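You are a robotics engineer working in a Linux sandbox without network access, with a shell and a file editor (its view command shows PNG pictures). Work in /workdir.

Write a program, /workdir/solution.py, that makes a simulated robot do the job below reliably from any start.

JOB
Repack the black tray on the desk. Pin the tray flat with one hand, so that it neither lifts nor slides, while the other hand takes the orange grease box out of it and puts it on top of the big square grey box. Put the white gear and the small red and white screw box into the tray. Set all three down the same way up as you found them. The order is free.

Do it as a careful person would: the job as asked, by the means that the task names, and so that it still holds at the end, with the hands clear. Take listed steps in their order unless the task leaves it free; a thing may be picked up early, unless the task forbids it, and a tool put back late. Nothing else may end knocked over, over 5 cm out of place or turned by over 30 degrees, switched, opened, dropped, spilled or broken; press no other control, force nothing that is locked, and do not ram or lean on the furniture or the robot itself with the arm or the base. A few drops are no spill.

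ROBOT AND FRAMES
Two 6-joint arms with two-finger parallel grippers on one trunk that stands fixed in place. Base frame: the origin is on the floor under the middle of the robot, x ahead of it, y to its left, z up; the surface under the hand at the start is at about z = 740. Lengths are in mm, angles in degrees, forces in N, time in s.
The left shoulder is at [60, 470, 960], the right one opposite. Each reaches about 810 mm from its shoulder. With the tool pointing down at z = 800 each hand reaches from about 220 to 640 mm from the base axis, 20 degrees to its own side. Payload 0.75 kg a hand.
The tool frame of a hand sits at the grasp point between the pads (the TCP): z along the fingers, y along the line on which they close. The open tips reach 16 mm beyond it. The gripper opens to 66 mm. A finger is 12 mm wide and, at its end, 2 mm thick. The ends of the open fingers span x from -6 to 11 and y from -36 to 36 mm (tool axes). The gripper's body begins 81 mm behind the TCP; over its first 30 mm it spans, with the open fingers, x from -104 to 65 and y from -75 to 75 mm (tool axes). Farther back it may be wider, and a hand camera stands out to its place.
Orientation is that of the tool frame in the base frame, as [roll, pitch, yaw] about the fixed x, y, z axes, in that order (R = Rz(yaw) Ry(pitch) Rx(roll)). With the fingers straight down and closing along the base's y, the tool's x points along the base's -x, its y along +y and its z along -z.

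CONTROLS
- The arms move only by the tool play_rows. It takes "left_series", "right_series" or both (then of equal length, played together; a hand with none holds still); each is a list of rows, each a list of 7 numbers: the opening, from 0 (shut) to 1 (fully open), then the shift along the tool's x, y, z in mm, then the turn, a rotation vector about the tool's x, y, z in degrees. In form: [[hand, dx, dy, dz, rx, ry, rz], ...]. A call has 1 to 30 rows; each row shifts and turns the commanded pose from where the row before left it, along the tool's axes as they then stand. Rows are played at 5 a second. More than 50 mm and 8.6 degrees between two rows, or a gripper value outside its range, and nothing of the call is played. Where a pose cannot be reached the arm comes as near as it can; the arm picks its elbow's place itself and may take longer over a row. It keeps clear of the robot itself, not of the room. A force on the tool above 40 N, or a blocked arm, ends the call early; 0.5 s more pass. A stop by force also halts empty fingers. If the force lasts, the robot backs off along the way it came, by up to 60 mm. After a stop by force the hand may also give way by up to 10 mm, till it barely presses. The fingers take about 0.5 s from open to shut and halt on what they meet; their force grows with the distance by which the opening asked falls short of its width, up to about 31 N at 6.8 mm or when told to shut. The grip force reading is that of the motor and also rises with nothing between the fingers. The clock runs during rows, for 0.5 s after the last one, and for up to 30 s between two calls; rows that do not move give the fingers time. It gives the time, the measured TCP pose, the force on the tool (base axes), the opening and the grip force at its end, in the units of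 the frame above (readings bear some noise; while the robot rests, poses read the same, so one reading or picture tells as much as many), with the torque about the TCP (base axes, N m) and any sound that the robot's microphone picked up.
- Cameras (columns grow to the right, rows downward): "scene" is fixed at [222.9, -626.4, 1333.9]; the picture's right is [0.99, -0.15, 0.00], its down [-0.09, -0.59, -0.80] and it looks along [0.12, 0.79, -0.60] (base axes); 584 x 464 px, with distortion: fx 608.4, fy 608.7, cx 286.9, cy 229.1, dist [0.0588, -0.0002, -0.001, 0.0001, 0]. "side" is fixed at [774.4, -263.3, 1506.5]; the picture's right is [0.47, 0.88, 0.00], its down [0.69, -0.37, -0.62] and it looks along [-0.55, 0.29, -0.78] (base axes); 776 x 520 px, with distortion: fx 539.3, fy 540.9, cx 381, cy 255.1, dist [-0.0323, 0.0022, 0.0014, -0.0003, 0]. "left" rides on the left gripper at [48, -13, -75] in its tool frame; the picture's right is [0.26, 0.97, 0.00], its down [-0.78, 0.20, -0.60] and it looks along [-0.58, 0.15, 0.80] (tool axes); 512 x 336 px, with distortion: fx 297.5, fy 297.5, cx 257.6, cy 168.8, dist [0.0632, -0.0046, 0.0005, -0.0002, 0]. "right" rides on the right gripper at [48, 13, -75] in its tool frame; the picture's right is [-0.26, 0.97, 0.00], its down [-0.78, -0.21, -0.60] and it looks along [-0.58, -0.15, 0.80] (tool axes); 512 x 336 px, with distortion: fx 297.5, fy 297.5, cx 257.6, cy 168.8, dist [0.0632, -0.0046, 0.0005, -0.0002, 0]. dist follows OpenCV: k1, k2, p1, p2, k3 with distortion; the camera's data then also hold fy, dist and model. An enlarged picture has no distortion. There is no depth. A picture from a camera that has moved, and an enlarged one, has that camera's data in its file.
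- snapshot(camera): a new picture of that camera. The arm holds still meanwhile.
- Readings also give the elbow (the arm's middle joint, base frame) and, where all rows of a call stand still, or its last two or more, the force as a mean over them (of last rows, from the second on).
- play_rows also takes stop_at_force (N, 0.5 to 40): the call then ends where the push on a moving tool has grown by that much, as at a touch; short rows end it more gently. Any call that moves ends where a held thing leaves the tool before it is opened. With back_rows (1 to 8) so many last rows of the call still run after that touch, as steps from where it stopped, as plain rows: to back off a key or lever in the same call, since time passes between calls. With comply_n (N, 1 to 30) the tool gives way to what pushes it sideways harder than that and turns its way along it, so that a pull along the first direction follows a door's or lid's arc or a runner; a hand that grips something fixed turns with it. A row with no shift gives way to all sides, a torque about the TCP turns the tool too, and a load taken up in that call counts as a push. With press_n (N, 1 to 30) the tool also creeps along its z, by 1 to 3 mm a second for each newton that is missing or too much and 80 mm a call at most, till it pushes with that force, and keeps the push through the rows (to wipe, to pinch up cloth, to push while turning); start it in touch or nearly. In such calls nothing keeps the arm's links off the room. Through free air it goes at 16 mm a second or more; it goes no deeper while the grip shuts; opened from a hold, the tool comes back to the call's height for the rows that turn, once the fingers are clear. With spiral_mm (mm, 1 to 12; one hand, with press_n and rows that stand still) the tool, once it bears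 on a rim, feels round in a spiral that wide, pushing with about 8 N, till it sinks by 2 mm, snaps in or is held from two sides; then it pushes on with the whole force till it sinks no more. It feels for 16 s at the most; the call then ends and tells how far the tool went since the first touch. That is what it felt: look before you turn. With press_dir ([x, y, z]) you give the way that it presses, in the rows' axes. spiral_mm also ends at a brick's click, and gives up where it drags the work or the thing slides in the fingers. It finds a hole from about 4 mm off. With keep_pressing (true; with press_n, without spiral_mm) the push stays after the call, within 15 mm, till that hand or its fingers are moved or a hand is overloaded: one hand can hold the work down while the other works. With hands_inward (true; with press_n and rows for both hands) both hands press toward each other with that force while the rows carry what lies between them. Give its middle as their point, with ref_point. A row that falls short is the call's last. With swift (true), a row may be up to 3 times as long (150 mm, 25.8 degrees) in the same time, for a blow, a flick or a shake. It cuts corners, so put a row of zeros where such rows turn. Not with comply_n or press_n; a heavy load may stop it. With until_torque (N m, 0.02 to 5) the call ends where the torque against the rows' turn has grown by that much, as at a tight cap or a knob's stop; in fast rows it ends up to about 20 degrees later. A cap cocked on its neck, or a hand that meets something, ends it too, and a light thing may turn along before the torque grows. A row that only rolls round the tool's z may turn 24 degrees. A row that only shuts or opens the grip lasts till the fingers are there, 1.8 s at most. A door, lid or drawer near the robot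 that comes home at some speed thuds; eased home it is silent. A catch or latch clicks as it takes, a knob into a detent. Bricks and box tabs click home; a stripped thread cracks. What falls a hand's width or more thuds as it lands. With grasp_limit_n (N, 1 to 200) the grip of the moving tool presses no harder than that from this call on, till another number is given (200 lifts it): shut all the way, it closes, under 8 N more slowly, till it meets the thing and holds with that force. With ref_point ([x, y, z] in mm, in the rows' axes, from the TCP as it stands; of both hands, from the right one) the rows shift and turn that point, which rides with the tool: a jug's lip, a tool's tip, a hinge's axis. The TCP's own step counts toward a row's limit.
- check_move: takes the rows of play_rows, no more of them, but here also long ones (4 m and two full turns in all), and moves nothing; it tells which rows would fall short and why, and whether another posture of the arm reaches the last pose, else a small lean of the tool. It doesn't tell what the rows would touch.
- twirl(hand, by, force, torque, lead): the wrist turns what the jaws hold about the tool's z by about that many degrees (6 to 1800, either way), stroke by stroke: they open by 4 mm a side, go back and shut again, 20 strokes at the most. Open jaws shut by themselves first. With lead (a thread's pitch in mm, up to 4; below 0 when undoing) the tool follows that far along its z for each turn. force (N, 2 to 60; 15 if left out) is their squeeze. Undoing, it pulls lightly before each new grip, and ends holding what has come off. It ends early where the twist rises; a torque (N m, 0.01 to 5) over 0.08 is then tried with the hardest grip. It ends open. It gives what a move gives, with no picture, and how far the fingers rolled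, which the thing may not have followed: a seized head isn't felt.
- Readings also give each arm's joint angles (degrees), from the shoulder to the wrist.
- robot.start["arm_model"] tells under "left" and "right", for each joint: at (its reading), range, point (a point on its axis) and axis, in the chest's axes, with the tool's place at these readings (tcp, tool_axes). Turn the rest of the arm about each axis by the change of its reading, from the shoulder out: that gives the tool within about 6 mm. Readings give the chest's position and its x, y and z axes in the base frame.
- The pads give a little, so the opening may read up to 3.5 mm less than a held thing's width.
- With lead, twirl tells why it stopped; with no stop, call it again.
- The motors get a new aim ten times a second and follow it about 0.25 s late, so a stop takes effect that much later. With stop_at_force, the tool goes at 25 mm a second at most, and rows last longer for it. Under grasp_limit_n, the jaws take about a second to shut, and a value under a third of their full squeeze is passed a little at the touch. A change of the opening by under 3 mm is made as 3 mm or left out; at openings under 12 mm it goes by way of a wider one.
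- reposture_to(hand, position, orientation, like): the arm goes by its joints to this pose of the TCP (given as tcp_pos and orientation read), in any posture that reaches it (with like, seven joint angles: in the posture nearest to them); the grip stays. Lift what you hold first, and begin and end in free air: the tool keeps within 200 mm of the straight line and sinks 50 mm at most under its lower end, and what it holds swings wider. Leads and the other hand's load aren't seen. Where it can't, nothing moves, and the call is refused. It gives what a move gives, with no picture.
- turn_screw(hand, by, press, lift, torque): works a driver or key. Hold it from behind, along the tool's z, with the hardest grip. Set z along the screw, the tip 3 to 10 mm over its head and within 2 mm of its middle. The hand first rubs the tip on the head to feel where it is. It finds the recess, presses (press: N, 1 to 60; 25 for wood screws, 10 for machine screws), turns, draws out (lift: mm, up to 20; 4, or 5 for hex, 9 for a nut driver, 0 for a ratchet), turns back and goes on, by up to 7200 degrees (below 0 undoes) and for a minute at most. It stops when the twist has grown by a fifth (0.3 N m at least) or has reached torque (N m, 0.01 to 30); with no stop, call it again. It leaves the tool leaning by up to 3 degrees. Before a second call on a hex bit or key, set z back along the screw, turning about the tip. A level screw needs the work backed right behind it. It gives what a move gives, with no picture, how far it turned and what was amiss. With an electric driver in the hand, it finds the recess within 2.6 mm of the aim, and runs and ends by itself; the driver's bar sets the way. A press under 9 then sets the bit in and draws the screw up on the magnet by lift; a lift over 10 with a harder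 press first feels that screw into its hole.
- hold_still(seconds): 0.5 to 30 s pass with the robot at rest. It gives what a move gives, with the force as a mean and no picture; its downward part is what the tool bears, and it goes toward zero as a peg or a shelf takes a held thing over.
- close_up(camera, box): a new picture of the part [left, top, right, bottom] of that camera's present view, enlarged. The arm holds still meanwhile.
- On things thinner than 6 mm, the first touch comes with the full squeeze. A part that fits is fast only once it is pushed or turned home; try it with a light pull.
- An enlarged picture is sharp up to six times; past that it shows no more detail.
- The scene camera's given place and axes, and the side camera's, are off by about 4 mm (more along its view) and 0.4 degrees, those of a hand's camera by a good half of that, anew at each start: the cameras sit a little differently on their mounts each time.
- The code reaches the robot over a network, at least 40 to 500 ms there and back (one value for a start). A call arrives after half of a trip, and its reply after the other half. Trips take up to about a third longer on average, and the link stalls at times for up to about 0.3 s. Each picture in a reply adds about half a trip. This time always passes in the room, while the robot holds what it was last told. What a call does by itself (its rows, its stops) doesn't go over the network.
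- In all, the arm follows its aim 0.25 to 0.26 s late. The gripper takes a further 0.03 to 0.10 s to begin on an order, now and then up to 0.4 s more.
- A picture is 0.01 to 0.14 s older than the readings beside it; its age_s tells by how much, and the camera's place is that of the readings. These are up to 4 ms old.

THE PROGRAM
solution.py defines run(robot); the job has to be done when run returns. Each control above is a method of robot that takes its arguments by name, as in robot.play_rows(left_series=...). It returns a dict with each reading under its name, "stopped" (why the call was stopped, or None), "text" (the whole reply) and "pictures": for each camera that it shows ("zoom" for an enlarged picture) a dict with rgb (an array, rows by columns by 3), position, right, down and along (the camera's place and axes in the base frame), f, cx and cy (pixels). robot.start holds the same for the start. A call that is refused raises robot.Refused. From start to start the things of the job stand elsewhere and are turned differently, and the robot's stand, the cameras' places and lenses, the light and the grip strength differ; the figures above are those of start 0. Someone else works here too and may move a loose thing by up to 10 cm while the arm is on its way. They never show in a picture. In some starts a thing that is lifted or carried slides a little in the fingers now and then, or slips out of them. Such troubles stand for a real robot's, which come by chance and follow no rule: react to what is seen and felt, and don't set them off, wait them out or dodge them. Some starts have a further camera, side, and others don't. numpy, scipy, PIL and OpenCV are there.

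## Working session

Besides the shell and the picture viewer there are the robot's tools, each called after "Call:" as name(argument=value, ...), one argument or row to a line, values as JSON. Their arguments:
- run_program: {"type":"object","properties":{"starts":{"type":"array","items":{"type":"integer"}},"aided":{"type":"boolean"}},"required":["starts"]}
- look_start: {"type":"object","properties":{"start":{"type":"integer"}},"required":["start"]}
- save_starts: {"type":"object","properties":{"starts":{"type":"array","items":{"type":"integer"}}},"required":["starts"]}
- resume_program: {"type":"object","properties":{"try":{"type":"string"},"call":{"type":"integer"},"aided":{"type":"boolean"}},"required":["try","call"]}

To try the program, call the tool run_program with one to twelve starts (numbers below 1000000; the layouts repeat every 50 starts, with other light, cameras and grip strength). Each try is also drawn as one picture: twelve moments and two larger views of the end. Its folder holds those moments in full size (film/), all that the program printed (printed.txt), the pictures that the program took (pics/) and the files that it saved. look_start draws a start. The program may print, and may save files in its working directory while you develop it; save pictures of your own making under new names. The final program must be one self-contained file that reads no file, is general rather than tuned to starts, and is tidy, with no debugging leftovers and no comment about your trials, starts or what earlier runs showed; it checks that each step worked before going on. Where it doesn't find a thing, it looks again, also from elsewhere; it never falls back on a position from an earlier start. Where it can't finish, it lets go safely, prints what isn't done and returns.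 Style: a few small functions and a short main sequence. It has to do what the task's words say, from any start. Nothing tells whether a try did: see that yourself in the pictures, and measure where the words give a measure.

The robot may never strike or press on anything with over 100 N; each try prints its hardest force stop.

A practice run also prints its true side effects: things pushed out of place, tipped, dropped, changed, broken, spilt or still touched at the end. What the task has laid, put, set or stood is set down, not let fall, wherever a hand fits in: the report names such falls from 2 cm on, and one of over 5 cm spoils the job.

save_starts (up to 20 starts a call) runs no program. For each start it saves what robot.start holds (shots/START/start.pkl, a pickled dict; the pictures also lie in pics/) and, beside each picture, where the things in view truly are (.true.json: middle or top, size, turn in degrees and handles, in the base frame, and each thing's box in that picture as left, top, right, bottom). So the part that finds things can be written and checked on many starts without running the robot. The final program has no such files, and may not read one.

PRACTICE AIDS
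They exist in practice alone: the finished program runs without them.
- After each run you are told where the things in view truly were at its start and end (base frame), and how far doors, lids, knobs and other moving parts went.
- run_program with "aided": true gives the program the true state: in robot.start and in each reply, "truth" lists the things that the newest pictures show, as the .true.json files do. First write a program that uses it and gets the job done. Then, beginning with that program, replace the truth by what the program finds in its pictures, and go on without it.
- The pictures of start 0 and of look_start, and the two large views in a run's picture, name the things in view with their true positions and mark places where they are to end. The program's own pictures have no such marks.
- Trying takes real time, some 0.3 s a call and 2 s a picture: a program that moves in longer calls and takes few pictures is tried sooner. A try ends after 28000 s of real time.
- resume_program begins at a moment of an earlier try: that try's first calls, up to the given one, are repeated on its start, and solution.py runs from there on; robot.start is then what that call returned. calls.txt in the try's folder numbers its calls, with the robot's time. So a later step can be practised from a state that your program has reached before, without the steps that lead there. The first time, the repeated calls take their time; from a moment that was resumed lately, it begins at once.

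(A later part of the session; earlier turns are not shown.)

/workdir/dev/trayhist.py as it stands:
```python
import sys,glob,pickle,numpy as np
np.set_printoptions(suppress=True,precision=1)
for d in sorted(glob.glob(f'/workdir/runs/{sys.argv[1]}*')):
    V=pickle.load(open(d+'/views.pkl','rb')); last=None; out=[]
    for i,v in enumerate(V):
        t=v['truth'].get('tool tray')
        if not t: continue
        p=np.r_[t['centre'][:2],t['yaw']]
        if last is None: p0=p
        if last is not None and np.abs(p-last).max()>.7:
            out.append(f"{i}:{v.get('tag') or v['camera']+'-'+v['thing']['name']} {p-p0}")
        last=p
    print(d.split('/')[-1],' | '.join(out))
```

Call:
run_program(
  starts=[536,586,549,526,514,543,544,518,523,545],
  aided=true,
)

```text
start 536: the program ran to its end; ended at 169 s after 95 calls; force stops 0; side effects: none; picture: runs/031_start536/film.png
truly, at the start (base frame, mm): tool tray middle [540.0, 117.0, 756.0], turned -90.0 degrees; grease box middle [530.0, 55.0, 761.0], turned -90.0 degrees; hotend box middle [325.0, 104.0, 760.0], turned 61.0 degrees; printed gear middle [338.0, -146.0, 753.0], turned 179.0 degrees; tool tray top [540.0, 117.0, 744.0], turned -90.0 degrees; screw box middle [335.0, -45.0, 755.0], turned 169.0 degrees; printer door middle [475.0, 410.0, 1046.0], turned to 0.0 degrees (shut 0.0, open 115.0); printer start button middle [473.0, 445.0, 821.0], slid to -0.0 (shut 0.0, open 3.0); bodkin middle [500.0, -14.0, 747.0], turned 5.0 degrees; build plate middle [644.0, 425.0, 916.0], turned -90.0 degrees; decanter middle [735.0, 76.0, 999.0], turned -75.0 degrees; ruler middle [580.0, -55.0, 745.0], turned -86.0 degrees; printer heated bed middle [677.0, 425.0, 908.0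], slid to -0.0 (shut 0.0, open 252.0); whisky glass middle [699.0, 46.0, 799.0], turned -90.0 degrees; whisky stand middle [735.0, 76.0, 822.0], turned -90.0 degrees; desk vise crank middle [660.0, -324.0, 933.0], turned to 0.0 degrees (shut 0.0, open 360.0)
truly, at the end (base frame, mm): tool tray middle [540.0, 116.0, 756.0], turned -90.0 degrees; grease box middle [325.0, 103.0, 797.0], turned -74.0 degrees; hotend box middle [325.0, 104.0, 760.0], turned 61.0 degrees; printed gear middle [573.0, 71.0, 754.0], turned -169.0 degrees; tool tray top [540.0, 116.0, 744.0], turned -90.0 degrees; screw box middle [532.0, 153.0, 756.0], turned -151.0 degrees; printer door middle [475.0, 410.0, 1046.0], turned to 0.0 degrees (shut 0.0, open 115.0); build plate middle [644.0, 425.0, 916.0], turned -90.0 degrees
truly, parts that move: printer door turns from 0 (shut) to 115 (open) degrees: 0 at the start, 0 to 0 on the way, 0 at the end; printer start button slides from 0 (shut) to 3 (open) mm: -0 at the start, -0 to -0 on the way, -0 at the end; printer heated bed slides from 0 (shut) to 252 (open) mm: -0 at the start, -0 to -0 on the way, -0 at the end; desk vise crank turns from 0 (shut) to 360 (open) degrees: 0 at the start, 0 to 0 on the way, 0 at the end; salt lamp button slides from 0 (shut) to 3 (open) mm: -0 at the start, -0 to -0 on the way, -0 at the end; printer stop button slides from 0 (shut) to 3 (open) mm: -0 at the start, -0 to -0 on the way, -0 at the end; printer model dial turns from -60 (shut) to 60 (open) degrees: -60 at the start, -60 to -60 on the way, -60 at the end; desk vise cam lever turns from 0 (shut) to 70 (open) degrees: -0 at the start, -0 to -0 on the way, -0 at the end

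start 586: the program ran to its end; ended at 218 s after 122 calls; force stops 0; side effects: none; picture: runs/031_start586/film.png
truly, at the start (base frame, mm): tool tray middle [540.0, 117.0, 756.0], turned -90.0 degrees; grease box middle [530.0, 55.0, 761.0], turned -90.0 degrees; hotend box middle [325.0, 104.0, 760.0], turned 61.0 degrees; printed gear middle [338.0, -146.0, 753.0], turned 179.0 degrees; tool tray top [540.0, 117.0, 744.0], turned -90.0 degrees; screw box middle [335.0, -45.0, 755.0], turned 169.0 degrees; printer door middle [475.0, 410.0, 1046.0], turned to 0.0 degrees (shut 0.0, open 115.0); bodkin middle [500.0, -14.0, 747.0], turned 5.0 degrees; printer stop button middle [474.0, 405.0, 821.0], slid to -0.0 (shut 0.0, open 3.0); decanter middle [735.0, 76.0, 999.0], turned -75.0 degrees; ruler middle [580.0, -55.0, 745.0], turned -86.0 degrees; whisky glass middle [699.0, 46.0, 799.0], turned -90.0 degrees; build plate middle [644.0, 425.0, 916.0], turned -90.0 degrees; whisky stand middle [735.0, 76.0, 822.0], turned -90.0 degrees; decanter stopper middle [735.0, 78.0, 1104.0], turned -75.0 degrees; printer heated bed middle [677.0, 425.0, 908.0], slid to -0.0 (shut 0.0, open 252.0)
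truly, at the end (base frame, mm): tool tray middle [540.0, 117.0, 756.0], turned -90.0 degrees; grease box middle [325.0, 104.0, 797.0], turned -74.0 degrees; hotend box middle [326.0, 104.0, 760.0], turned 61.0 degrees; printed gear middle [577.0, 77.0, 754.0], turned -168.0 degrees; tool tray top [540.0, 117.0, 744.0], turned -90.0 degrees; screw box middle [536.0, 153.0, 756.0], turned -151.0 degrees; printer door middle [475.0, 410.0, 1046.0], turned to 0.0 degrees (shut 0.0, open 115.0); printer stop button middle [474.0, 405.0, 821.0], slid to -0.0 (shut 0.0, open 3.0); printer start button middle [474.0, 445.0, 821.0], slid to -0.0 (shut 0.0, open 3.0); printer model dial middle [463.0, 510.0, 818.0], turned to -60.0 degrees (shut -60.0, open 60.0); printer power switch middle [469.0, 575.0, 819.0], turned to -18.0 degrees (shut -18.0, open 18.0); build plate middle [644.0, 425.0, 916.0], turned -90.0 degrees
truly, parts that move: printer door turns from 0 (shut) to 115 (open) degrees: 0 at the start, 0 to 0 on the way, 0 at the end; printer stop button slides from 0 (shut) to 3 (open) mm: -0 at the start, -0 to -0 on the way, -0 at the end; printer heated bed slides from 0 (shut) to 252 (open) mm: -0 at the start, -0 to -0 on the way, -0 at the end; desk vise crank turns from 0 (shut) to 360 (open) degrees: 0 at the start, 0 to 0 on the way, 0 at the end; salt lamp button slides from 0 (shut) to 3 (open) mm: -0 at the start, -0 to -0 on the way, -0 at the end; printer start button slides from 0 (shut) to 3 (open) mm: -0 at the start, -0 to -0 on the way, -0 at the end; printer model dial turns from -60 (shut) to 60 (open) degrees: -60 at the start, -60 to -60 on the way, -60 at the end; printer power switch turns from -18 (shut) to 18 (open) degrees: -18 at the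 start, -18 to -18 on the way, -18 at the end
the grease box is not under the left hand

start 549: the program ran to its end; ended at 175 s after 96 calls; force stops 0; side effects: none; picture: runs/031_start549/film.png
truly, at the start (base frame, mm): tool tray middle [490.0, 117.0, 756.0], turned -90.0 degrees; grease box middle [480.0, 55.0, 761.0], turned -90.0 degrees; hotend box middle [313.0, 179.0, 760.0], turned 98.0 degrees; printed gear middle [376.0, -121.0, 753.0], turned -14.0 degrees; tool tray top [490.0, 117.0, 744.0], turned -90.0 degrees; screw box middle [253.0, -44.0, 755.0], turned 89.0 degrees; bodkin middle [450.0, -14.0, 747.0], turned 5.0 degrees; printer door middle [425.0, 410.0, 1046.0], turned to 0.0 degrees (shut 0.0, open 115.0); ruler middle [530.0, -55.0, 745.0], turned -86.0 degrees; desk vise crank middle [610.0, -324.0, 933.0], turned to 0.0 degrees (shut 0.0, open 360.0); printer start button middle [424.0, 445.0, 821.0], slid to -0.0 (shut 0.0, open 3.0); desk vise cam lever middle [626.0, -357.0, 904.0], turned to -0.0 degrees (shut 0.0, open 70.0); whisky glass middle [649.0, 46.0, 799.0], turned -90.0 degrees; desk vise middle [617.0, -365.0, 845.0], turned 10.0 degrees; decanter middle [685.0, 76.0, 999.0], turned -75.0 degrees; plush cat middle [387.0, -561.0, 853.0], turned -90.0 degrees
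truly, at the end (base frame, mm): tool tray middle [492.0, 117.0, 756.0], turned -90.0 degrees; grease box middle [315.0, 179.0, 797.0], turned -127.0 degrees; hotend box middle [314.0, 178.0, 760.0], turned 98.0 degrees; printed gear middle [517.0, 68.0, 754.0], turned -4.0 degrees; tool tray top [492.0, 117.0, 744.0], turned -90.0 degrees; screw box middle [485.0, 139.0, 756.0], turned -150.0 degrees; printer door middle [425.0, 410.0, 1046.0], turned to 0.0 degrees (shut 0.0, open 115.0); plush cat middle [387.0, -561.0, 853.0], turned -90.0 degrees
truly, parts that move: printer door turns from 0 (shut) to 115 (open) degrees: 0 at the start, 0 to 0 on the way, 0 at the end; desk vise crank turns from 0 (shut) to 360 (open) degrees: 0 at the start, 0 to 0 on the way, 0 at the end; printer start button slides from 0 (shut) to 3 (open) mm: -0 at the start, -0 to -0 on the way, -0 at the end; desk vise cam lever turns from 0 (shut) to 70 (open) degrees: -0 at the start, -0 to -0 on the way, -0 at the end; salt lamp button slides from 0 (shut) to 3 (open) mm: -0 at the start, -0 to -0 on the way, -0 at the end; printer model dial turns from -60 (shut) to 60 (open) degrees: -60 at the start, -60 to -60 on the way, -60 at the end; printer stop button slides from 0 (shut) to 3 (open) mm: -0 at the start, -0 to -0 on the way, -0 at the end

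start 526: the program ran to its end; ended at 395 s after 232 calls; force stops 0; side effects: none; picture: runs/031_start526/film.png
truly, at the start (base frame, mm): tool tray middle [490.0, 117.0, 756.0], turned -90.0 degrees; grease box middle [480.0, 55.0, 761.0], turned -90.0 degrees; hotend box middle [281.0, 255.0, 760.0], turned 28.0 degrees; printed gear middle [259.0, -141.0, 753.0], turned -44.0 degrees; tool tray top [490.0, 117.0, 744.0], turned -90.0 degrees; screw box middle [276.0, -31.0, 755.0], turned -99.0 degrees; printer door middle [425.0, 410.0, 1046.0], turned to 0.0 degrees (shut 0.0, open 115.0); bodkin middle [450.0, -14.0, 747.0], turned 5.0 degrees; printer stop button middle [424.0, 405.0, 821.0], slid to -0.0 (shut 0.0, open 3.0); ruler middle [530.0, -55.0, 745.0], turned -86.0 degrees; printer start button middle [424.0, 445.0, 821.0], slid to -0.0 (shut 0.0, open 3.0); decanter middle [685.0, 76.0, 999.0], turned -75.0 degrees; desk vise crank middle [610.0, -324.0, 933.0], turned to 0.0 degrees (shut 0.0, open 360.0); decanter stopper middle [685.0, 78.0, 1104.0], turned -75.0 degrees; printer model dial middle [413.0, 510.0, 818.0], turned to -60.0 degrees (shut -60.0, open 60.0); whisky glass middle [649.0, 46.0, 799.0], turned -90.0 degrees
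truly, at the end (base frame, mm): tool tray middle [491.0, 115.0, 756.0], turned -89.0 degrees; grease box middle [283.0, 255.0, 797.0], turned -62.0 degrees; hotend box middle [281.0, 255.0, 760.0], turned 28.0 degrees; printed gear middle [545.0, 76.0, 754.0], turned 55.0 degrees; tool tray top [491.0, 115.0, 744.0], turned -89.0 degrees; screw box middle [483.0, 79.0, 756.0], turned -89.0 degrees; printer door middle [425.0, 410.0, 1046.0], turned to 0.0 degrees (shut 0.0, open 115.0); printer stop button middle [424.0, 405.0, 821.0], slid to -0.0 (shut 0.0, open 3.0); printer start button middle [424.0, 445.0, 821.0], slid to -0.0 (shut 0.0, open 3.0); printer model dial middle [413.0, 510.0, 818.0], turned to -60.0 degrees (shut -60.0, open 60.0); printer power switch middle [419.0, 575.0, 819.0], turned to -18.0 degrees (shut -18.0, open 18.0); build plate middle [594.0, 425.0, 916.0], turned -90.0 degrees; printer heated bed middle [627.0, 425.0, 908.0], slid to -0.0 (shut 0.0, open 252.0); plush cat middle [387.0, -561.0, 853.0], turned -90.0 degrees
truly, parts that move: printer door turns from 0 (shut) to 115 (open) degrees: 0 at the start, 0 to 0 on the way, 0 at the end; printer stop button slides from 0 (shut) to 3 (open) mm: -0 at the start, -0 to -0 on the way, -0 at the end; printer start button slides from 0 (shut) to 3 (open) mm: -0 at the start, -0 to -0 on the way, -0 at the end; desk vise crank turns from 0 (shut) to 360 (open) degrees: 0 at the start, 0 to 0 on the way, 0 at the end; printer model dial turns from -60 (shut) to 60 (open) degrees: -60 at the start, -60 to -60 on the way, -60 at the end; printer heated bed slides from 0 (shut) to 252 (open) mm: -0 at the start, -0 to -0 on the way, -0 at the end; left drawer unit top drawer slides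 from 0 (shut) to 413 (open) mm: 0 at the start, 0 to 0 on the way, 0 at the end; salt lamp button slides from 0 (shut) to 3 (open) mm: -0 at the start, -0 to -0 on the way, -0 at the end
the grease box is not under the left hand
the left hand cannot see the grey box
the left hand cannot see the grey box
the left hand cannot see the grey box
the left hand cannot see the grey box

start 514: the program ran to its end; ended at 245 s after 124 calls; force stops 0; side effects: none; picture: runs/031_start514/film.png
truly, at the start (base frame, mm): tool tray middle [490.0, 117.0, 756.0], turned -90.0 degrees; grease box middle [480.0, 55.0, 761.0], turned -90.0 degrees; hotend box middle [294.0, 112.0, 760.0], turned 86.0 degrees; printed gear middle [243.0, -145.0, 753.0], turned -4.0 degrees; tool tray top [490.0, 117.0, 744.0], turned -90.0 degrees; screw box middle [324.0, -48.0, 755.0], turned 53.0 degrees; bodkin middle [450.0, -14.0, 747.0], turned 5.0 degrees; printer door middle [425.0, 410.0, 1046.0], turned to -0.0 degrees (shut 0.0, open 115.0); ruler middle [530.0, -55.0, 745.0], turned -86.0 degrees; desk vise crank middle [610.0, -324.0, 933.0], turned to 0.0 degrees (shut 0.0, open 360.0); printer stop button middle [423.0, 405.0, 821.0], slid to -0.0 (shut 0.0, open 3.0); desk vise cam lever middle [626.0, -356.0, 904.0], turned to -0.0 degrees (shut 0.0, open 70.0); printer start button middle [423.0, 445.0, 821.0], slid to -0.0 (shut 0.0, open 3.0); decanter middle [685.0, 76.0, 999.0], turned -75.0 degrees; whisky glass middle [649.0, 46.0, 799.0], turned -90.0 degrees; bead head hook middle [626.0, -414.0, 927.0], turned -90.0 degrees
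truly, at the end (base frame, mm): tool tray middle [490.0, 117.0, 756.0], turned -90.0 degrees; grease box middle [296.0, 112.0, 797.0], turned -49.0 degrees; hotend box middle [294.0, 112.0, 760.0], turned 86.0 degrees; printed gear middle [485.0, 72.0, 754.0], turned 11.0 degrees; tool tray top [490.0, 117.0, 744.0], turned -90.0 degrees; screw box middle [488.0, 150.0, 756.0], turned -150.0 degrees; printer door middle [425.0, 410.0, 1046.0], turned to -0.0 degrees (shut 0.0, open 115.0); printer stop button middle [423.0, 405.0, 821.0], slid to -0.0 (shut 0.0, open 3.0); printer start button middle [423.0, 445.0, 821.0], slid to -0.0 (shut 0.0, open 3.0); printer model dial middle [413.0, 510.0, 818.0], turned to -60.0 degrees (shut -60.0, open 60.0); printer power switch middle [419.0, 575.0, 819.0], turned to -18.0 degrees (shut -18.0, open 18.0); build plate middle [594.0, 425.0, 916.0], turned -90.0 degrees; printer heated bed middle [627.0, 425.0, 908.0], slid to -0.0 (shut 0.0, open 252.0); plush cat middle [387.0, -561.0, 853.0], turned -90.0 degrees
truly, parts that move: printer door turns from 0 (shut) to 115 (open) degrees: -0 at the start, -0 to -0 on the way, -0 at the end; desk vise crank turns from 0 (shut) to 360 (open) degrees: 0 at the start, 0 to 0 on the way, 0 at the end; printer stop button slides from 0 (shut) to 3 (open) mm: -0 at the start, -0 to -0 on the way, -0 at the end; desk vise cam lever turns from 0 (shut) to 70 (open) degrees: -0 at the start, -0 to -0 on the way, -0 at the end; printer start button slides from 0 (shut) to 3 (open) mm: -0 at the start, -0 to -0 on the way, -0 at the end; printer model dial turns from -60 (shut) to 60 (open) degrees: -60 at the start, -60 to -60 on the way, -60 at the end; printer power switch turns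 from -18 (shut) to 18 (open) degrees: -18 at the start, -18 to -18 on the way, -18 at the end; printer heated bed slides from 0 (shut) to 252 (open) mm: -0 at the start, -0 to -0 on the way, -0 at the end

start 543: the program ran to its end; ended at 198 s after 119 calls; force stops 0; side effects: none; picture: runs/031_start543/film.png
truly, at the start (base frame, mm): tool tray middle [490.0, 117.0, 756.0], turned -90.0 degrees; grease box middle [480.0, 55.0, 761.0], turned -90.0 degrees; hotend box middle [277.0, 192.0, 760.0], turned -30.0 degrees; printed gear middle [334.0, -78.0, 753.0], turned -173.0 degrees; tool tray top [490.0, 117.0, 744.0], turned -90.0 degrees; screw box middle [245.0, -104.0, 755.0], turned 113.0 degrees; printer door middle [425.0, 410.0, 1046.0], turned to -0.0 degrees (shut 0.0, open 115.0); bodkin middle [450.0, -14.0, 747.0], turned 5.0 degrees; ruler middle [530.0, -55.0, 745.0], turned -86.0 degrees; desk vise crank middle [610.0, -324.0, 933.0], turned to 0.0 degrees (shut 0.0, open 360.0); printer start button middle [424.0, 445.0, 821.0], slid to -0.0 (shut 0.0, open 3.0); build plate middle [594.0, 425.0, 916.0], turned -90.0 degrees; printer model dial middle [413.0, 510.0, 818.0], turned to -60.0 degrees (shut -60.0, open 60.0); printer heated bed middle [627.0, 425.0, 908.0], slid to -0.0 (shut 0.0, open 252.0); decanter middle [685.0, 76.0, 999.0], turned -75.0 degrees; whisky glass middle [649.0, 46.0, 799.0], turned -90.0 degrees
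truly, at the end (base frame, mm): tool tray middle [491.0, 116.0, 756.0], turned -89.0 degrees; grease box middle [280.0, 191.0, 797.0], turned -75.0 degrees; hotend box middle [278.0, 190.0, 760.0], turned -31.0 degrees; printed gear middle [504.0, 70.0, 754.0], turned -154.0 degrees; tool tray top [491.0, 116.0, 744.0], turned -89.0 degrees; screw box middle [485.0, 140.0, 756.0], turned -149.0 degrees; printer door middle [425.0, 410.0, 1046.0], turned to -0.0 degrees (shut 0.0, open 115.0); printer model dial middle [413.0, 510.0, 818.0], turned to -60.0 degrees (shut -60.0, open 60.0); feeder fourth feed button middle [508.0, 290.0, 1331.0], slid to -0.0 (shut 0.0, open 3.0); feeder third feed button middle [508.0, 330.0, 1331.0], slid to -0.0 (shut 0.0, open 3.0); feeder first feed button middle [508.0, 410.0, 1331.0], slid to -0.0 (shut 0.0, open 3.0); plush cat middle [387.0, -561.0, 853.0], turned -90.0 degrees
truly, parts that move: printer door turns from 0 (shut) to 115 (open) degrees: -0 at the start, -0 to -0 on the way, -0 at the end; desk vise crank turns from 0 (shut) to 360 (open) degrees: 0 at the start, 0 to 0 on the way, 0 at the end; printer start button slides from 0 (shut) to 3 (open) mm: -0 at the start, -0 to -0 on the way, -0 at the end; printer model dial turns from -60 (shut) to 60 (open) degrees: -60 at the start, -60 to -60 on the way, -60 at the end; printer heated bed slides from 0 (shut) to 252 (open) mm: -0 at the start, -0 to -0 on the way, -0 at the end; feeder fourth feed button slides from 0 (shut) to 3 (open) mm: -0 at the start, -0 to -0 on the way, -0 at the end; feeder third feed button slides from 0 (shut) to 3 (open) mm: -0 at the start, -0 to -0 on the way, -0 at the end; feeder first feed button slides from 0 (shut) to 3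 (open) mm: -0 at the start, -0 to -0 on the way, -0 at the end

start 544: the program ran to its end; ended at 240 s after 124 calls; force stops 0; side effects: none; picture: runs/031_start544/film.png
truly, at the start (base frame, mm): tool tray middle [478.0, 125.0, 756.0], turned -87.0 degrees; grease box middle [471.0, 62.0, 761.0], turned -87.0 degrees; hotend box middle [297.0, 180.0, 760.0], turned 72.0 degrees; printed gear middle [394.0, -116.0, 753.0], turned 180.0 degrees; tool tray top [478.0, 125.0, 744.0], turned -87.0 degrees; screw box middle [267.0, -25.0, 755.0], turned -146.0 degrees; bodkin middle [450.0, -14.0, 747.0], turned 5.0 degrees; ruler middle [530.0, -55.0, 745.0], turned -86.0 degrees; printer door middle [425.0, 410.0, 1046.0], turned to 0.0 degrees (shut 0.0, open 115.0); printer stop button middle [424.0, 405.0, 821.0], slid to -0.0 (shut 0.0, open 3.0); desk vise crank middle [610.0, -324.0, 933.0], turned to 0.0 degrees (shut 0.0, open 360.0); desk vise cam lever middle [626.0, -357.0, 904.0], turned to -0.0 degrees (shut 0.0, open 70.0); whisky glass middle [649.0, 46.0, 799.0], turned -90.0 degrees; decanter middle [685.0, 76.0, 999.0], turned -75.0 degrees; desk vise middle [617.0, -365.0, 845.0], turned 10.0 degrees; whisky stand middle [685.0, 76.0, 822.0], turned -90.0 degrees
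truly, at the end (base frame, mm): tool tray middle [478.0, 123.0, 756.0], turned -87.0 degrees; grease box middle [302.0, 183.0, 797.0], turned -64.0 degrees; hotend box middle [297.0, 180.0, 760.0], turned 72.0 degrees; printed gear middle [514.0, 79.0, 754.0], turned -166.0 degrees; tool tray top [478.0, 123.0, 744.0], turned -87.0 degrees; screw box middle [468.0, 162.0, 756.0], turned 93.0 degrees; printer door middle [425.0, 410.0, 1046.0], turned to 0.0 degrees (shut 0.0, open 115.0); build plate middle [594.0, 425.0, 916.0], turned -90.0 degrees; printer heated bed middle [627.0, 425.0, 908.0], slid to -0.0 (shut 0.0, open 252.0); plush cat middle [387.0, -561.0, 853.0], turned -90.0 degrees
truly, parts that move: printer door turns from 0 (shut) to 115 (open) degrees: 0 at the start, 0 to 0 on the way, 0 at the end; printer stop button slides from 0 (shut) to 3 (open) mm: -0 at the start, -0 to -0 on the way, -0 at the end; desk vise crank turns from 0 (shut) to 360 (open) degrees: 0 at the start, 0 to 0 on the way, 0 at the end; desk vise cam lever turns from 0 (shut) to 70 (open) degrees: -0 at the start, -0 to -0 on the way, -0 at the end; printer heated bed slides from 0 (shut) to 252 (open) mm: -0 at the start, -0 to -0 on the way, -0 at the end; salt lamp button slides from 0 (shut) to 3 (open) mm: -0 at the start, -0 to -0 on the way, -0 at the end; printer model dial turns from -60 (shut) to 60 (open) degrees: -60 at the start, -60 to -60 on the way, -60 at the end; printer start button slides from 0 (shut) to 3 (open) mm: -0 at the start, -0 to -0 on the way, -0 at the end
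the grease box is not under the left hand

start 518: the program ran to its end; ended at 223 s after 123 calls; force stops 0; side effects: none; picture: runs/031_start518/film.png
truly, at the start (base frame, mm): tool tray middle [540.0, 67.0, 756.0], turned -90.0 degrees; grease box middle [530.0, 5.0, 761.0], turned -90.0 degrees; hotend box middle [329.0, 91.0, 760.0], turned -131.0 degrees; printed gear middle [430.0, -198.0, 753.0], turned -122.0 degrees; tool tray top [540.0, 67.0, 744.0], turned -90.0 degrees; screw box middle [331.0, -91.0, 755.0], turned 156.0 degrees; bodkin middle [500.0, -64.0, 747.0], turned 5.0 degrees; ruler middle [580.0, -105.0, 745.0], turned -86.0 degrees; printer door middle [475.0, 360.0, 1046.0], turned to 0.0 degrees (shut 0.0, open 115.0); desk vise crank middle [660.0, -374.0, 933.0], turned to 0.0 degrees (shut 0.0, open 360.0); plush cat middle [437.0, -611.0, 853.0], turned -90.0 degrees; desk vise middle [667.0, -415.0, 845.0], turned 10.0 degrees; whisky glass middle [699.0, -4.0, 799.0], turned -90.0 degrees; decanter middle [735.0, 26.0, 999.0], turned -75.0 degrees; decanter stopper middle [735.0, 28.0, 1104.0], turned -75.0 degrees; whisky stand middle [735.0, 26.0, 822.0], turned -90.0 degrees
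truly, at the end (base frame, mm): tool tray middle [544.0, 66.0, 756.0], turned -90.0 degrees; grease box middle [330.0, 93.0, 797.0], turned -37.0 degrees; hotend box middle [329.0, 91.0, 760.0], turned -131.0 degrees; printed gear middle [538.0, 16.0, 754.0], turned -123.0 degrees; tool tray top [544.0, 66.0, 744.0], turned -90.0 degrees; screw box middle [535.0, 100.0, 756.0], turned -165.0 degrees; printer door middle [475.0, 360.0, 1046.0], turned to 0.0 degrees (shut 0.0, open 115.0); printer stop button middle [473.0, 355.0, 821.0], slid to -0.0 (shut 0.0, open 3.0); printer start button middle [473.0, 395.0, 821.0], slid to -0.0 (shut 0.0, open 3.0); printer model dial middle [463.0, 460.0, 818.0], turned to -60.0 degrees (shut -60.0, open 60.0); printer power switch middle [469.0, 525.0, 819.0], turned to -18.0 degrees (shut -18.0, open 18.0); build plate middle [644.0, 375.0, 916.0], turned -90.0 degrees
truly, parts that move: printer door turns from 0 (shut) to 115 (open) degrees: 0 at the start, 0 to 0 on the way, 0 at the end; desk vise crank turns from 0 (shut) to 360 (open) degrees: 0 at the start, 0 to 0 on the way, 0 at the end; printer model dial turns from -60 (shut) to 60 (open) degrees: -60 at the start, -60 to -60 on the way, -60 at the end; printer power switch turns from -18 (shut) to 18 (open) degrees: -18 at the start, -18 to -18 on the way, -18 at the end; printer heated bed slides from 0 (shut) to 252 (open) mm: -0 at the start, -0 to -0 on the way, -0 at the end; salt lamp button slides from 0 (shut) to 3 (open) mm: -0 at the start, -0 to -0 on the way, -0 at the end; printer stop button slides from 0 (shut) to 3 (open) mm: -0 at the start, -0 to -0 on the way, -0 at the end; printer start button slides from 0 (shut) to 3 (open) mm: -0 at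 the start, -0 to -0 on the way, -0 at the end

start 523: the program ran to its end; ended at 313 s after 157 calls; force stops 0; side effects: none; picture: runs/031_start523/film.png
truly, at the start (base frame, mm): tool tray middle [490.0, 117.0, 756.0], turned -90.0 degrees; grease box middle [480.0, 55.0, 761.0], turned -90.0 degrees; hotend box middle [308.0, 189.0, 760.0], turned -82.0 degrees; printed gear middle [248.0, -119.0, 753.0], turned 69.0 degrees; tool tray top [490.0, 117.0, 744.0], turned -90.0 degrees; screw box middle [284.0, -33.0, 755.0], turned -7.0 degrees; bodkin middle [450.0, -14.0, 747.0], turned 5.0 degrees; printer door middle [425.0, 410.0, 1046.0], turned to 0.0 degrees (shut 0.0, open 115.0); ruler middle [530.0, -55.0, 745.0], turned -86.0 degrees; build plate middle [594.0, 425.0, 916.0], turned -90.0 degrees; decanter middle [685.0, 76.0, 999.0], turned -75.0 degrees; printer heated bed middle [627.0, 425.0, 908.0], slid to -0.0 (shut 0.0, open 252.0); whisky glass middle [649.0, 46.0, 799.0], turned -90.0 degrees; desk vise crank middle [610.0, -324.0, 933.0], turned to 0.0 degrees (shut 0.0, open 360.0); decanter stopper middle [685.0, 78.0, 1104.0], turned -75.0 degrees; filament tube middle [600.0, 218.0, 1297.0]
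truly, at the end (base frame, mm): tool tray middle [493.0, 116.0, 756.0], turned -90.0 degrees; grease box middle [309.0, 186.0, 797.0], turned -128.0 degrees; hotend box middle [309.0, 187.0, 760.0], turned -82.0 degrees; printed gear middle [523.0, 64.0, 754.0], turned 131.0 degrees; tool tray top [493.0, 116.0, 744.0], turned -90.0 degrees; screw box middle [480.0, 140.0, 756.0], turned 30.0 degrees; printer door middle [425.0, 410.0, 1046.0], turned to 0.0 degrees (shut 0.0, open 115.0); plush cat middle [387.0, -561.0, 853.0], turned -90.0 degrees
truly, parts that move: printer door turns from 0 (shut) to 115 (open) degrees: 0 at the start, 0 to 0 on the way, 0 at the end; printer heated bed slides from 0 (shut) to 252 (open) mm: -0 at the start, -0 to -0 on the way, -0 at the end; desk vise crank turns from 0 (shut) to 360 (open) degrees: 0 at the start, 0 to 0 on the way, 0 at the end; desk vise cam lever turns from 0 (shut) to 70 (open) degrees: -0 at the start, -0 to -0 on the way, -0 at the end; salt lamp button slides from 0 (shut) to 3 (open) mm: -0 at the start, -0 to -0 on the way, -0 at the end; printer model dial turns from -60 (shut) to 60 (open) degrees: -60 at the start, -60 to -60 on the way, -60 at the end; printer power switch turns from -18 (shut) to 18 (open) degrees: -18 at the start, -18 to -18 on the way, -18 at the end; printer stop button slides from 0 (shut) to 3 (open) mm: -0 at the start, -0 to -0 on the way, -0 at the end
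cannot find the gear
cannot find the gear

start 545: the program ran to its end; ended at 238 s after 112 calls; force stops 0; side effects: none; picture: runs/031_start545/film.png
truly, at the start (base frame, mm): tool tray middle [490.0, 117.0, 756.0], turned -90.0 degrees; grease box middle [480.0, 55.0, 761.0], turned -90.0 degrees; hotend box middle [272.0, 240.0, 760.0], turned -97.0 degrees; printed gear middle [330.0, -117.0, 753.0], turned -87.0 degrees; tool tray top [490.0, 117.0, 744.0], turned -90.0 degrees; screw box middle [333.0, -37.0, 755.0], turned 32.0 degrees; bodkin middle [450.0, -14.0, 747.0], turned 5.0 degrees; printer door middle [425.0, 410.0, 1046.0], turned to 0.0 degrees (shut 0.0, open 115.0); printer stop button middle [423.0, 405.0, 821.0], slid to -0.0 (shut 0.0, open 3.0); ruler middle [530.0, -55.0, 745.0], turned -86.0 degrees; printer start button middle [423.0, 445.0, 821.0], slid to -0.0 (shut 0.0, open 3.0); printer model dial middle [413.0, 510.0, 818.0], turned to -60.0 degrees (shut -60.0, open 60.0); build plate middle [594.0, 425.0, 916.0], turned -90.0 degrees; printer heated bed middle [627.0, 425.0, 908.0], slid to -0.0 (shut 0.0, open 252.0); decanter middle [685.0, 76.0, 999.0], turned -75.0 degrees; whisky glass middle [649.0, 46.0, 799.0], turned -90.0 degrees
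truly, at the end (base frame, mm): tool tray middle [491.0, 115.0, 756.0], turned -90.0 degrees; grease box middle [270.0, 241.0, 797.0], turned 37.0 degrees; hotend box middle [272.0, 240.0, 760.0], turned -97.0 degrees; printed gear middle [525.0, 69.0, 754.0], turned -78.0 degrees; tool tray top [491.0, 115.0, 744.0], turned -90.0 degrees; screw box middle [478.0, 153.0, 756.0], turned -90.0 degrees; printer door middle [425.0, 410.0, 1046.0], turned to 0.0 degrees (shut 0.0, open 115.0); printer stop button middle [423.0, 405.0, 821.0], slid to -0.0 (shut 0.0, open 3.0); printer start button middle [423.0, 445.0, 821.0], slid to -0.0 (shut 0.0, open 3.0); printer model dial middle [413.0, 510.0, 818.0], turned to -60.0 degrees (shut -60.0, open 60.0); printer power switch middle [419.0, 575.0, 819.0], turned to -18.0 degrees (shut -18.0, open 18.0); build plate middle [594.0, 425.0, 916.0], turned -90.0 degrees; feeder fourth feed button middle [508.0, 290.0, 1331.0], slid to -0.0 (shut 0.0, open 3.0); feeder third feed button middle [508.0, 330.0, 1331.0], slid to -0.0 (shut 0.0, open 3.0); feeder second feed button middle [508.0, 370.0, 1331.0], slid to -0.0 (shut 0.0, open 3.0); feeder first feed button middle [508.0, 410.0, 1331.0], slid to -0.0 (shut 0.0, open 3.0)
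truly, parts that move: printer door turns from 0 (shut) to 115 (open) degrees: 0 at the start, 0 to 0 on the way, 0 at the end; printer stop button slides from 0 (shut) to 3 (open) mm: -0 at the start, -0 to -0 on the way, -0 at the end; printer start button slides from 0 (shut) to 3 (open) mm: -0 at the start, -0 to -0 on the way, -0 at the end; printer model dial turns from -60 (shut) to 60 (open) degrees: -60 at the start, -60 to -60 on the way, -60 at the end; printer heated bed slides from 0 (shut) to 252 (open) mm: -0 at the start, -0 to -0 on the way, -0 at the end; printer power switch turns from -18 (shut) to 18 (open) degrees: -18 at the start, -18 to -18 on the way, -18 at the end; feeder fourth feed button slides from 0 (shut) to 3 (open) mm: -0 at the start, -0 to -0 on the way, -0 at the end; feeder third feed button slides from 0 (shut) to 3 (open) mm: -0 at the start, -0 to -0 on the way, -0 at the end
the screw box is not under the left hand
```

```bash
cd /workdir/dev; cp final_v2.py ../solution.py; python trayhist.py 031 | cut -c1-260; cd ..; grep "see#\|PRINT" runs/031_start526/log.txt | grep "grey\|PRINT" | cut -c1-230 | head -42
```

```text
031_start514 14:pinned [0. 1. 0.] | 16:left-grease box [0. 0. 0.]
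031_start518 12:pinned [1. 0. 0.] | 16:left-grease box [ 1. -1.  0.] | 20:unpinned [ 3. -1.  1.] | 25:left-screw box [ 4. -1.  0.]
031_start523 40:pinned [1. 1. 0.] | 53:left-screw box [2. 0. 0.] | 105:left-gear [ 3. -1.  0.]
031_start526 12:pinned [1. 1. 0.] | 15:scene-grey box [1. 0. 0.] | 96:left-grease box [ 1. -1.  0.] | 98:set [ 1. -1.  1.] | 100:unpinned [ 1. -2.  1.]
031_start536 30:left-gear [ 0. -1.  0.]
031_start543 12:pinned [1. 0. 0.] | 20:unpinned [ 1. -1.  1.]
031_start544 13:pinned [1. 0. 0.] | 16:scene-grey box [0. 0. 0.] | 30:pinned [1. 0. 0.] | 33:taken [ 1. -1.  0.] | 38:unpinned [ 0. -1.  0.] | 43:left-screw box [ 0. -2.  0.]
031_start545 22:pinned [1. 1. 0.] | 25:taken [1. 0. 0.] | 52:left-gear [ 1. -2.  0.]
031_start549 16:left-grease box [1. 1. 0.] | 20:unpinned [1. 2. 0.] | 30:left-gear [2. 0. 0.]
031_start586 12:pinned [1. 1. 0.] | 37:unpinned [0. 0. 0.]
  1     0 see#1 scene grey box 330 OK (0.84 0 0.98 0 0.09) at [277 258 740 28] err [-4.3 3.4 0.0 -0.1]
  5    13 see#6 left grey box 130 OK (0.72 0 0.64 5 0.11) (0.72 1 0.84 2 0.12) (0.72 2 0.66 4 0.11) (0.42 0 0.38 8 0.26) (0.42 1 0.60 2 0.26) (0.42 2 0.38 8 0.26) (0.40 0 0.41 3 0.35) (0.40 1 0.56 2 0.34) (0.40 2 0.43 4 0.34) at [
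 21    47 PRINT the grease box is not under the left hand
 30    66 see#14 scene grey box 0 NO (0.00 0 0.35 1 0.37) (0.00 1 0.31 0 0.37) 
 30    66 see#15 scene grey box 110 OK (0.85 0 0.97 16 0.08) at [283 268 739 27] err [1.6 13.0 -0.7 -0.7]
 32    69 see#21 left grey box 130 NO (0.71 0 0.62 1 0.11) (0.71 1 0.64 1 0.12) (0.71 2 0.62 2 0.12) (0.45 0 0.42 2 0.11) (0.45 1 0.48 1 0.29) (0.45 2 0.44 12 0.28) (0.39 0 0.56 1 0.11) (0.39 1 0.45 1 0.43) (0.39 2 0.35 9 0.37) 
 33    69 see#22 scene grey box 0 OK (0.00 0 0.97 0 0.08) at [283 267 739 27] err [1.8 12.2 -0.7 -0.5]
 35    72 see#23 left grey box 130 NO (0.69 0 0.65 1 0.11) (0.69 1 0.66 1 0.12) (0.69 2 0.62 1 0.11) (0.42 0 0.44 1 0.11) (0.42 1 0.40 1 0.28) (0.42 2 0.45 11 0.28) (0.38 0 0.64 1 0.11) (0.38 1 0.51 1 0.42) (0.38 2 0.38 9 0.37) 
 36    72 see#24 scene grey box 0 OK (0.00 0 0.97 0 0.08) at [283 267 739 28] err [1.8 12.0 -0.7 -0.5]
 36    72 PRINT the left hand cannot see the grey box
 38    75 see#25 scene grey box 0 OK (0.00 0 0.97 0 0.08) at [283 267 739 28] err [1.8 11.7 -0.7 -0.4]
 40    77 see#30 left grey box 130 NO (0.73 0 0.62 1 0.12) (0.73 1 0.65 1 0.12) (0.73 2 0.67 1 0.12) (0.44 0 0.56 1 0.12) (0.44 1 0.43 1 0.29) (0.44 2 0.44 12 0.29) (0.39 0 0.65 1 0.12) (0.39 1 0.51 1 0.43) (0.39 2 0.38 9 0.38) 
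 41    77 see#31 scene grey box 0 OK (0.00 0 0.97 0 0.09) at [283 266 739 28] err [1.9 11.4 -0.8 -0.4]
 43    80 see#32 left grey box 130 NO (0.73 0 0.51 2 0.11) (0.73 1 0.66 1 0.12) (0.73 2 0.60 2 0.11) (0.44 0 0.51 2 0.12) (0.44 1 0.44 0 0.29) (0.44 2 0.40 12 0.29) (0.38 0 0.53 2 0.11) (0.38 1 0.48 0 0.37) (0.38 2 0.34 6 0.34) 
 44    80 see#33 scene grey box 0 OK (0.00 0 0.97 0 0.08) at [283 266 739 28] err [1.9 11.3 -0.8 -0.4]
 44    80 PRINT the left hand cannot see the grey box
 46    83 see#34 scene grey box 0 OK (0.00 0 0.97 0 0.08) at [283 266 739 28] err [1.9 11.2 -0.8 -0.4]
 48    85 see#39 left grey box 130 NO (0.74 0 0.69 1 0.13) (0.74 1 0.66 1 0.12) (0.74 2 0.58 2 0.12) (0.45 0 0.55 2 0.13) (0.45 1 0.44 1 0.29) (0.45 2 0.39 11 0.29) (0.40 0 0.67 1 0.13) (0.40 1 0.50 0 0.43) (0.40 2 0.30 9 0.38) 
 49    85 see#40 scene grey box 0 OK (0.00 0 0.97 0 0.08) at [283 266 739 28] err [1.9 11.0 -0.9 -0.4]
 51    88 see#41 left grey box 130 NO (0.72 0 0.53 1 0.11) (0.72 1 0.64 1 0.12) (0.72 2 0.64 1 0.11) (0.42 0 0.45 2 0.12) (0.42 1 0.42 0 0.29) (0.42 2 0.38 11 0.28) (0.39 0 0.56 1 0.11) (0.39 1 0.53 1 0.43) (0.39 2 0.39 8 0.37) 
 52    88 see#42 scene grey box 0 OK (0.00 0 0.97 0 0.08) at [283 266 739 28] err [1.9 11.0 -0.9 -0.4]
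 52    88 PRINT the left hand cannot see the grey box
 54    90 see#43 scene grey box 0 OK (0.00 0 0.97 0 0.08) at [283 266 739 28] err [1.9 10.9 -0.9 -0.4]
 56    93 see#48 left grey box 130 NO (0.72 0 0.58 1 0.12) (0.72 1 0.66 1 0.12) (0.72 2 0.64 2 0.12) (0.44 0 0.55 2 0.12) (0.44 1 0.45 1 0.29) (0.44 2 0.38 12 0.28) (0.39 0 0.65 1 0.12) (0.39 1 0.48 1 0.43) (0.39 2 0.41 9 0.38) 
 57    93 see#49 scene grey box 0 OK (0.00 0 0.97 0 0.08) at [283 266 739 28] err [2.0 10.7 -1.0 -0.3]
 59    95 see#50 left grey box 130 NO (0.75 0 0.55 1 0.11) (0.75 1 0.63 1 0.12) (0.75 2 0.58 1 0.11) (0.46 0 0.47 2 0.12) (0.46 1 0.44 0 0.29) (0.46 2 0.43 11 0.29) (0.40 0 0.55 1 0.11) (0.40 1 0.49 1 0.44) (0.40 2 0.39 9 0.38) 
 60    95 see#51 scene grey box 0 OK (0.00 0 0.97 0 0.08) at [283 266 739 28] err [1.9 10.7 -1.0 -0.3]
 60    95 PRINT the left hand cannot see the grey box
 62    98 see#52 scene grey box 0 OK (0.00 0 0.97 0 0.08) at [283 266 739 28] err [1.9 10.7 -1.0 -0.3]
186   308 see#84 left grey box 130 OK (0.71 0 0.90 3 0.10) at [280 262 739 28] j [-1.0 0.4 0.1 4.3 0.5 -0.7 3.1 2.8 4.7] err [-1.3 7.4 -1.1 -0.1]
216   369 see#93 left grey box 0 OK (0.00 0 0.91 3 0.14) at [280 261 739 28] j [-1.3 0.3 0.1 4.7 0.1 -1.3 1.2 4.6 3.2] err [-0.6 6.0 -0.9 -0.2]
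232   395 see#95 scene grey box 0 OK (0.00 0 0.97 0 0.14) at [280 261 739 28] err [-0.8 6.0 -0.9 -0.2]
```

```bash
cd /workdir; grep "see#\|PRINT" runs/031_start523/log.txt | grep "gear\|PRINT" | cut -c1-200 | head -50
```

```text
  1     0 see#4 scene gear 330 NO (0.69 0 0.73 0 1.00) (0.63 0 0.39 0 1.00) (0.63 0 0.00 0 1.00) (0.60 0 0.07 0 1.00) (0.57 0 0.35 0 1.00) 
  2     0 see#6 side gear 330 NO (0.63 0 0.00 0 1.00) (0.59 0 0.56 0 1.00) (0.53 0 0.67 0 1.00) (0.50 0 0.67 0 1.00) (0.40 0 0.23 0 0.05) 
  5    12 see#7 scene gear 330 NO (0.70 0 0.76 0 1.00) (0.65 0 0.00 0 1.00) (0.63 0 0.42 0 1.00) (0.60 0 0.28 0 1.00) (0.56 0 0.35 0 1.00) 
  6    12 see#8 side gear 330 NO (0.64 0 0.00 0 1.00) (0.59 0 0.61 0 1.00) (0.55 0 0.75 0 1.00) (0.47 0 0.47 0 1.00) (0.40 0 0.22 0 0.05) 
  8    17 see#12 left gear 330 NO (0.61 0 0.07 0 1.00) (0.61 2 0.07 0 1.00) (0.59 0 0.28 0 1.00) (0.59 2 0.30 0 1.00) (0.54 0 0.24 0 1.00) (0.54 2 0.20 0 1.00) (0.48 0 0.35 0 1.00) (0.48 2 0.28 0 1.00
  9    17 see#13 scene gear 330 NO (0.69 0 0.80 0 1.00) (0.63 0 0.42 0 1.00) (0.63 0 0.00 0 1.00) (0.58 0 0.29 0 1.00) (0.54 0 0.31 0 1.00) 
 11    23 see#17 left gear 330 NO (0.64 0 0.18 0 1.00) (0.64 2 0.14 0 1.00) (0.61 0 0.14 0 1.00) (0.61 2 0.14 0 1.00) (0.57 0 0.32 0 1.00) (0.57 2 0.46 0 1.00) (0.53 0 0.15 0 1.00) (0.53 2 0.24 0 1.00
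 12    23 see#18 scene gear 330 NO (0.69 0 0.83 0 1.00) (0.63 0 0.42 0 1.00) (0.62 0 0.00 0 1.00) (0.61 0 0.42 0 1.00) (0.57 0 0.46 0 0.21) 
 15    31 see#20 right gear 330 NO (0.89 0 0.48 4 0.04) (0.89 2 0.73 3 0.04) (0.66 0 0.42 0 1.00) (0.66 2 0.42 0 1.00) (0.61 0 0.14 0 1.00) (0.61 2 0.14 0 1.00) (0.57 0 0.23 0 0.08) (0.57 2 0.27 0 0.0
 16    31 see#21 scene gear 330 NO (0.70 0 0.69 0 1.00) (0.63 0 0.00 0 1.00) (0.63 0 0.00 0 1.00) (0.61 0 0.42 0 1.00) (0.56 0 0.21 0 1.00) 
 19    41 see#24 left gear 330 NO (0.64 0 0.56 0 1.00) (0.64 2 0.49 0 1.00) (0.54 0 0.35 0 1.00) (0.54 2 0.42 0 1.00) (0.50 0 0.21 0 1.00) (0.50 2 0.21 0 1.00) (0.48 0 0.00 0 1.00) (0.48 2 0.00 0 1.00
 20    41 see#25 scene gear 330 NO (0.70 0 0.65 0 1.00) (0.63 0 0.56 0 1.00) (0.56 0 0.00 0 1.00) (0.54 0 0.46 0 0.22) (0.53 0 0.29 0 1.00) 
 23    51 see#26 right gear 330 NO (0.51 0 0.34 0 0.06) (0.51 2 0.43 1 0.06) (0.48 0 0.28 0 0.06) (0.48 2 0.29 0 0.06) (0.43 0 0.33 0 0.29) (0.43 2 0.35 0 0.29) (0.41 0 0.21 0 1.00) (0.41 2 0.22 0 1.0
 24    51 see#27 scene gear 330 NO (0.70 0 0.75 0 1.00) (0.64 0 0.00 0 1.00) (0.62 0 0.49 0 1.00) (0.61 0 0.28 0 1.00) (0.57 0 0.35 0 1.00) 
 26    56 see#31 right gear 330 NO (0.56 0 0.14 0 1.00) (0.56 2 0.22 0 1.00) (0.48 0 0.19 0 1.00) (0.48 2 0.19 0 1.00) (0.44 0 0.32 0 0.12) (0.44 2 0.40 1 0.11) (0.43 0 0.30 0 0.13) (0.43 2 0.33 1 0.1
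 27    56 see#32 scene gear 330 NO (0.70 0 0.65 0 1.00) (0.63 0 0.00 0 1.00) (0.62 0 0.56 0 1.00) (0.60 0 0.35 0 1.00) (0.56 0 0.39 0 1.00) 
 27    56 PRINT cannot find the gear
 94   184 see#50 scene gear 330 NO (0.60 0 0.61 0 1.00) (0.56 0 0.28 0 1.00) (0.54 0 0.46 0 0.22) (0.49 0 0.54 0 0.11) (0.43 0 0.21 0 1.00) 
 95   184 see#51 side gear 330 NO (0.58 0 0.00 0 1.00) (0.58 0 0.69 0 1.00) (0.51 0 0.42 0 1.00) (0.40 0 0.25 0 0.05) (0.38 0 0.35 0 0.10) 
 97   189 see#56 left gear 330 NO (0.56 0 0.28 0 1.00) (0.56 2 0.52 0 1.00) (0.54 0 0.28 0 1.00) (0.54 2 0.21 0 1.00) (0.51 0 0.07 0 1.00) (0.51 2 0.07 0 1.00) (0.38 0 0.17 0 1.00) (0.38 2 0.32 1 1.00
 98   189 see#57 scene gear 330 NO (0.60 0 0.56 0 1.00) (0.56 0 0.47 0 0.22) (0.46 0 0.62 1 1.00) (0.41 0 0.47 0 1.00) (0.35 0 0.43 0 1.00) 
100   195 see#62 left gear 330 NO (0.58 0 0.56 0 1.00) (0.58 2 0.54 0 1.00) (0.57 0 0.14 0 1.00) (0.57 2 0.14 0 1.00) (0.54 0 0.07 0 1.00) (0.54 2 0.08 0 1.00) (0.52 0 0.31 0 1.00) (0.52 2 0.61 0 1.00
101   195 see#63 scene gear 330 NO (0.63 0 0.74 0 1.00) (0.60 0 0.44 0 1.00) (0.58 0 0.51 0 1.00) (0.57 0 0.62 0 1.00) (0.56 0 0.47 0 0.22) 
104   203 see#64 right gear 330 NO (0.87 0 0.52 2 0.04) (0.87 2 0.56 3 0.04) (0.37 0 0.25 0 0.06) (0.37 2 0.25 0 0.06) 
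105   203 see#65 scene gear 330 NO (0.65 0 0.70 0 1.00) (0.60 0 0.50 0 1.00) (0.58 0 0.51 0 1.00) (0.57 0 0.50 0 1.00) (0.55 0 0.45 0 0.22) 
108   212 see#67 left gear 330 NO (0.51 0 0.19 0 1.00) (0.51 2 0.20 0 1.00) (0.35 0 0.20 0 0.14) (0.35 2 0.21 0 0.14) 
109   212 see#68 scene gear 330 NO (0.61 0 0.50 0 1.00) (0.54 0 0.45 0 0.22) (0.41 0 0.35 0 1.00) (0.37 0 0.48 0 1.00) (0.35 0 0.40 0 1.00) 
112   221 see#69 right gear 330 NO (0.38 0 0.23 0 0.37) (0.38 2 0.35 2 0.40) 
113   221 see#70 scene gear 330 NO (0.65 0 0.81 0 1.00) (0.60 0 0.47 0 1.00) (0.58 0 0.65 0 1.00) (0.57 0 0.62 0 1.00) (0.54 0 0.45 0 0.22) 
115   225 see#73 right gear 330 NO (0.61 0 0.00 0 1.00) (0.61 2 0.00 0 1.00) (0.48 0 0.33 0 1.00) (0.48 2 0.33 0 1.00) (0.43 0 0.18 0 1.00) (0.43 2 0.18 0 1.00) (0.42 0 0.32 0 1.00) (0.42 2 0.31 0 1.0
116   225 see#74 scene gear 330 NO (0.65 0 0.76 0 1.00) (0.60 0 0.52 0 1.00) (0.59 0 0.45 0 1.00) (0.56 0 0.61 0 1.00) (0.55 0 0.46 0 0.22) 
116   225 PRINT cannot find the gear
120   235 see#78 scene gear 330 NO (0.64 0 0.58 0 1.00) (0.59 0 0.42 0 1.00) (0.58 0 0.25 0 1.00) (0.57 0 0.35 0 1.00) (0.54 0 0.44 0 0.22) 
121   235 see#82 side gear 330 NO (0.63 0 0.00 0 1.00) (0.54 0 0.51 0 1.00) (0.50 0 0.64 0 1.00) (0.39 0 0.23 0 0.05) (0.36 0 0.40 0 0.13) 
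123   243 see#88 left gear 330 NO (0.57 0 0.14 0 1.00) (0.57 2 0.14 0 1.00) (0.53 0 0.56 0 1.00) (0.53 2 0.49 0 1.00) (0.48 0 0.07 0 1.00) (0.48 2 0.07 0 1.00) (0.37 0 0.36 0 1.00) (0.37 2 0.38 0 1.00
124   243 see#89 scene gear 330 NO (0.60 0 0.25 0 1.00) (0.55 0 0.46 0 0.22) (0.43 0 0.46 0 1.00) (0.40 0 0.35 0 1.00) (0.36 0 0.35 0 1.00) 
126   248 see#94 left gear 330 NO (0.62 0 0.28 0 1.00) (0.62 2 0.41 0 1.00) (0.59 0 0.64 0 1.00) (0.59 2 0.57 0 1.00) (0.53 0 0.19 0 1.00) (0.53 2 0.35 0 1.00) (0.52 0 0.07 0 1.00) (0.52 2 0.07 0 1.00
127   248 see#95 scene gear 330 NO (0.63 0 0.72 0 1.00) (0.58 0 0.21 0 1.00) (0.58 0 0.35 0 1.00) (0.57 0 0.44 0 1.00) (0.53 0 0.46 0 0.22) 
130   257 see#96 right gear 330 OK (0.89 0 0.52 2 0.04) (0.89 2 0.81 2 0.04) (0.38 0 0.22 0 1.00) (0.38 2 0.14 0 1.00) (0.36 0 0.23 0 0.09) (0.36 2 0.27 0 0.09) at [246 -119 751 13][-10 4] j [-1.0 -0.
133   266 see#97 left gear 130 OK (0.90 0 1.00 3 0.08) at [248 -116 746 13][-1 0] j [-0.3 -0.1 -0.1 1.0 -0.4 0.1 -3.1 0.4 2.2] err [-0.3 2.6 3.5 3.7]
135   271 see#98 left gear 0 OK (0.00 0 1.00 1 0.11) at [248 -117 746 13][-1 -0] j [-0.3 -0.1 -0.1 0.9 -0.4 0.2 -3.3 0.5 2.1] err [-0.1 2.4 3.1 3.8]
137   274 see#99 left gear 0 OK (0.00 0 0.96 2 0.13) at [248 -117 746 13] j [-0.3 -0.1 -0.0 0.8 -0.4 0.1 -3.5 0.4 2.2] err [0.3 2.2 2.6 3.6]
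146   290 see#100 left gear 0 OK (0.00 0 0.92 1 0.20) (0.00 1 0.93 1 0.20) (0.00 2 0.92 1 0.20) (0.00 3 0.92 0 0.20) at [505 69 788 68][1 -0] j [-0.3 -0.1 -0.0 0.8 -0.4 0.1 -3.6 0.5 2.2] err [-2.0 2.0
154   302 see#101 left gear 40 OK (0.46 0 1.00 2 0.14) at [521 67 745 75] j [-0.4 -0.0 -0.0 0.8 -0.3 0.1 -4.0 0.7 1.6] err [-1.6 2.6 0.5 4.1]
156   308 see#105 scene gear 0 OK (0.00 0 0.88 0 0.11) at [521 66 744 75] err [-2.4 2.3 0.5 4.2]
```

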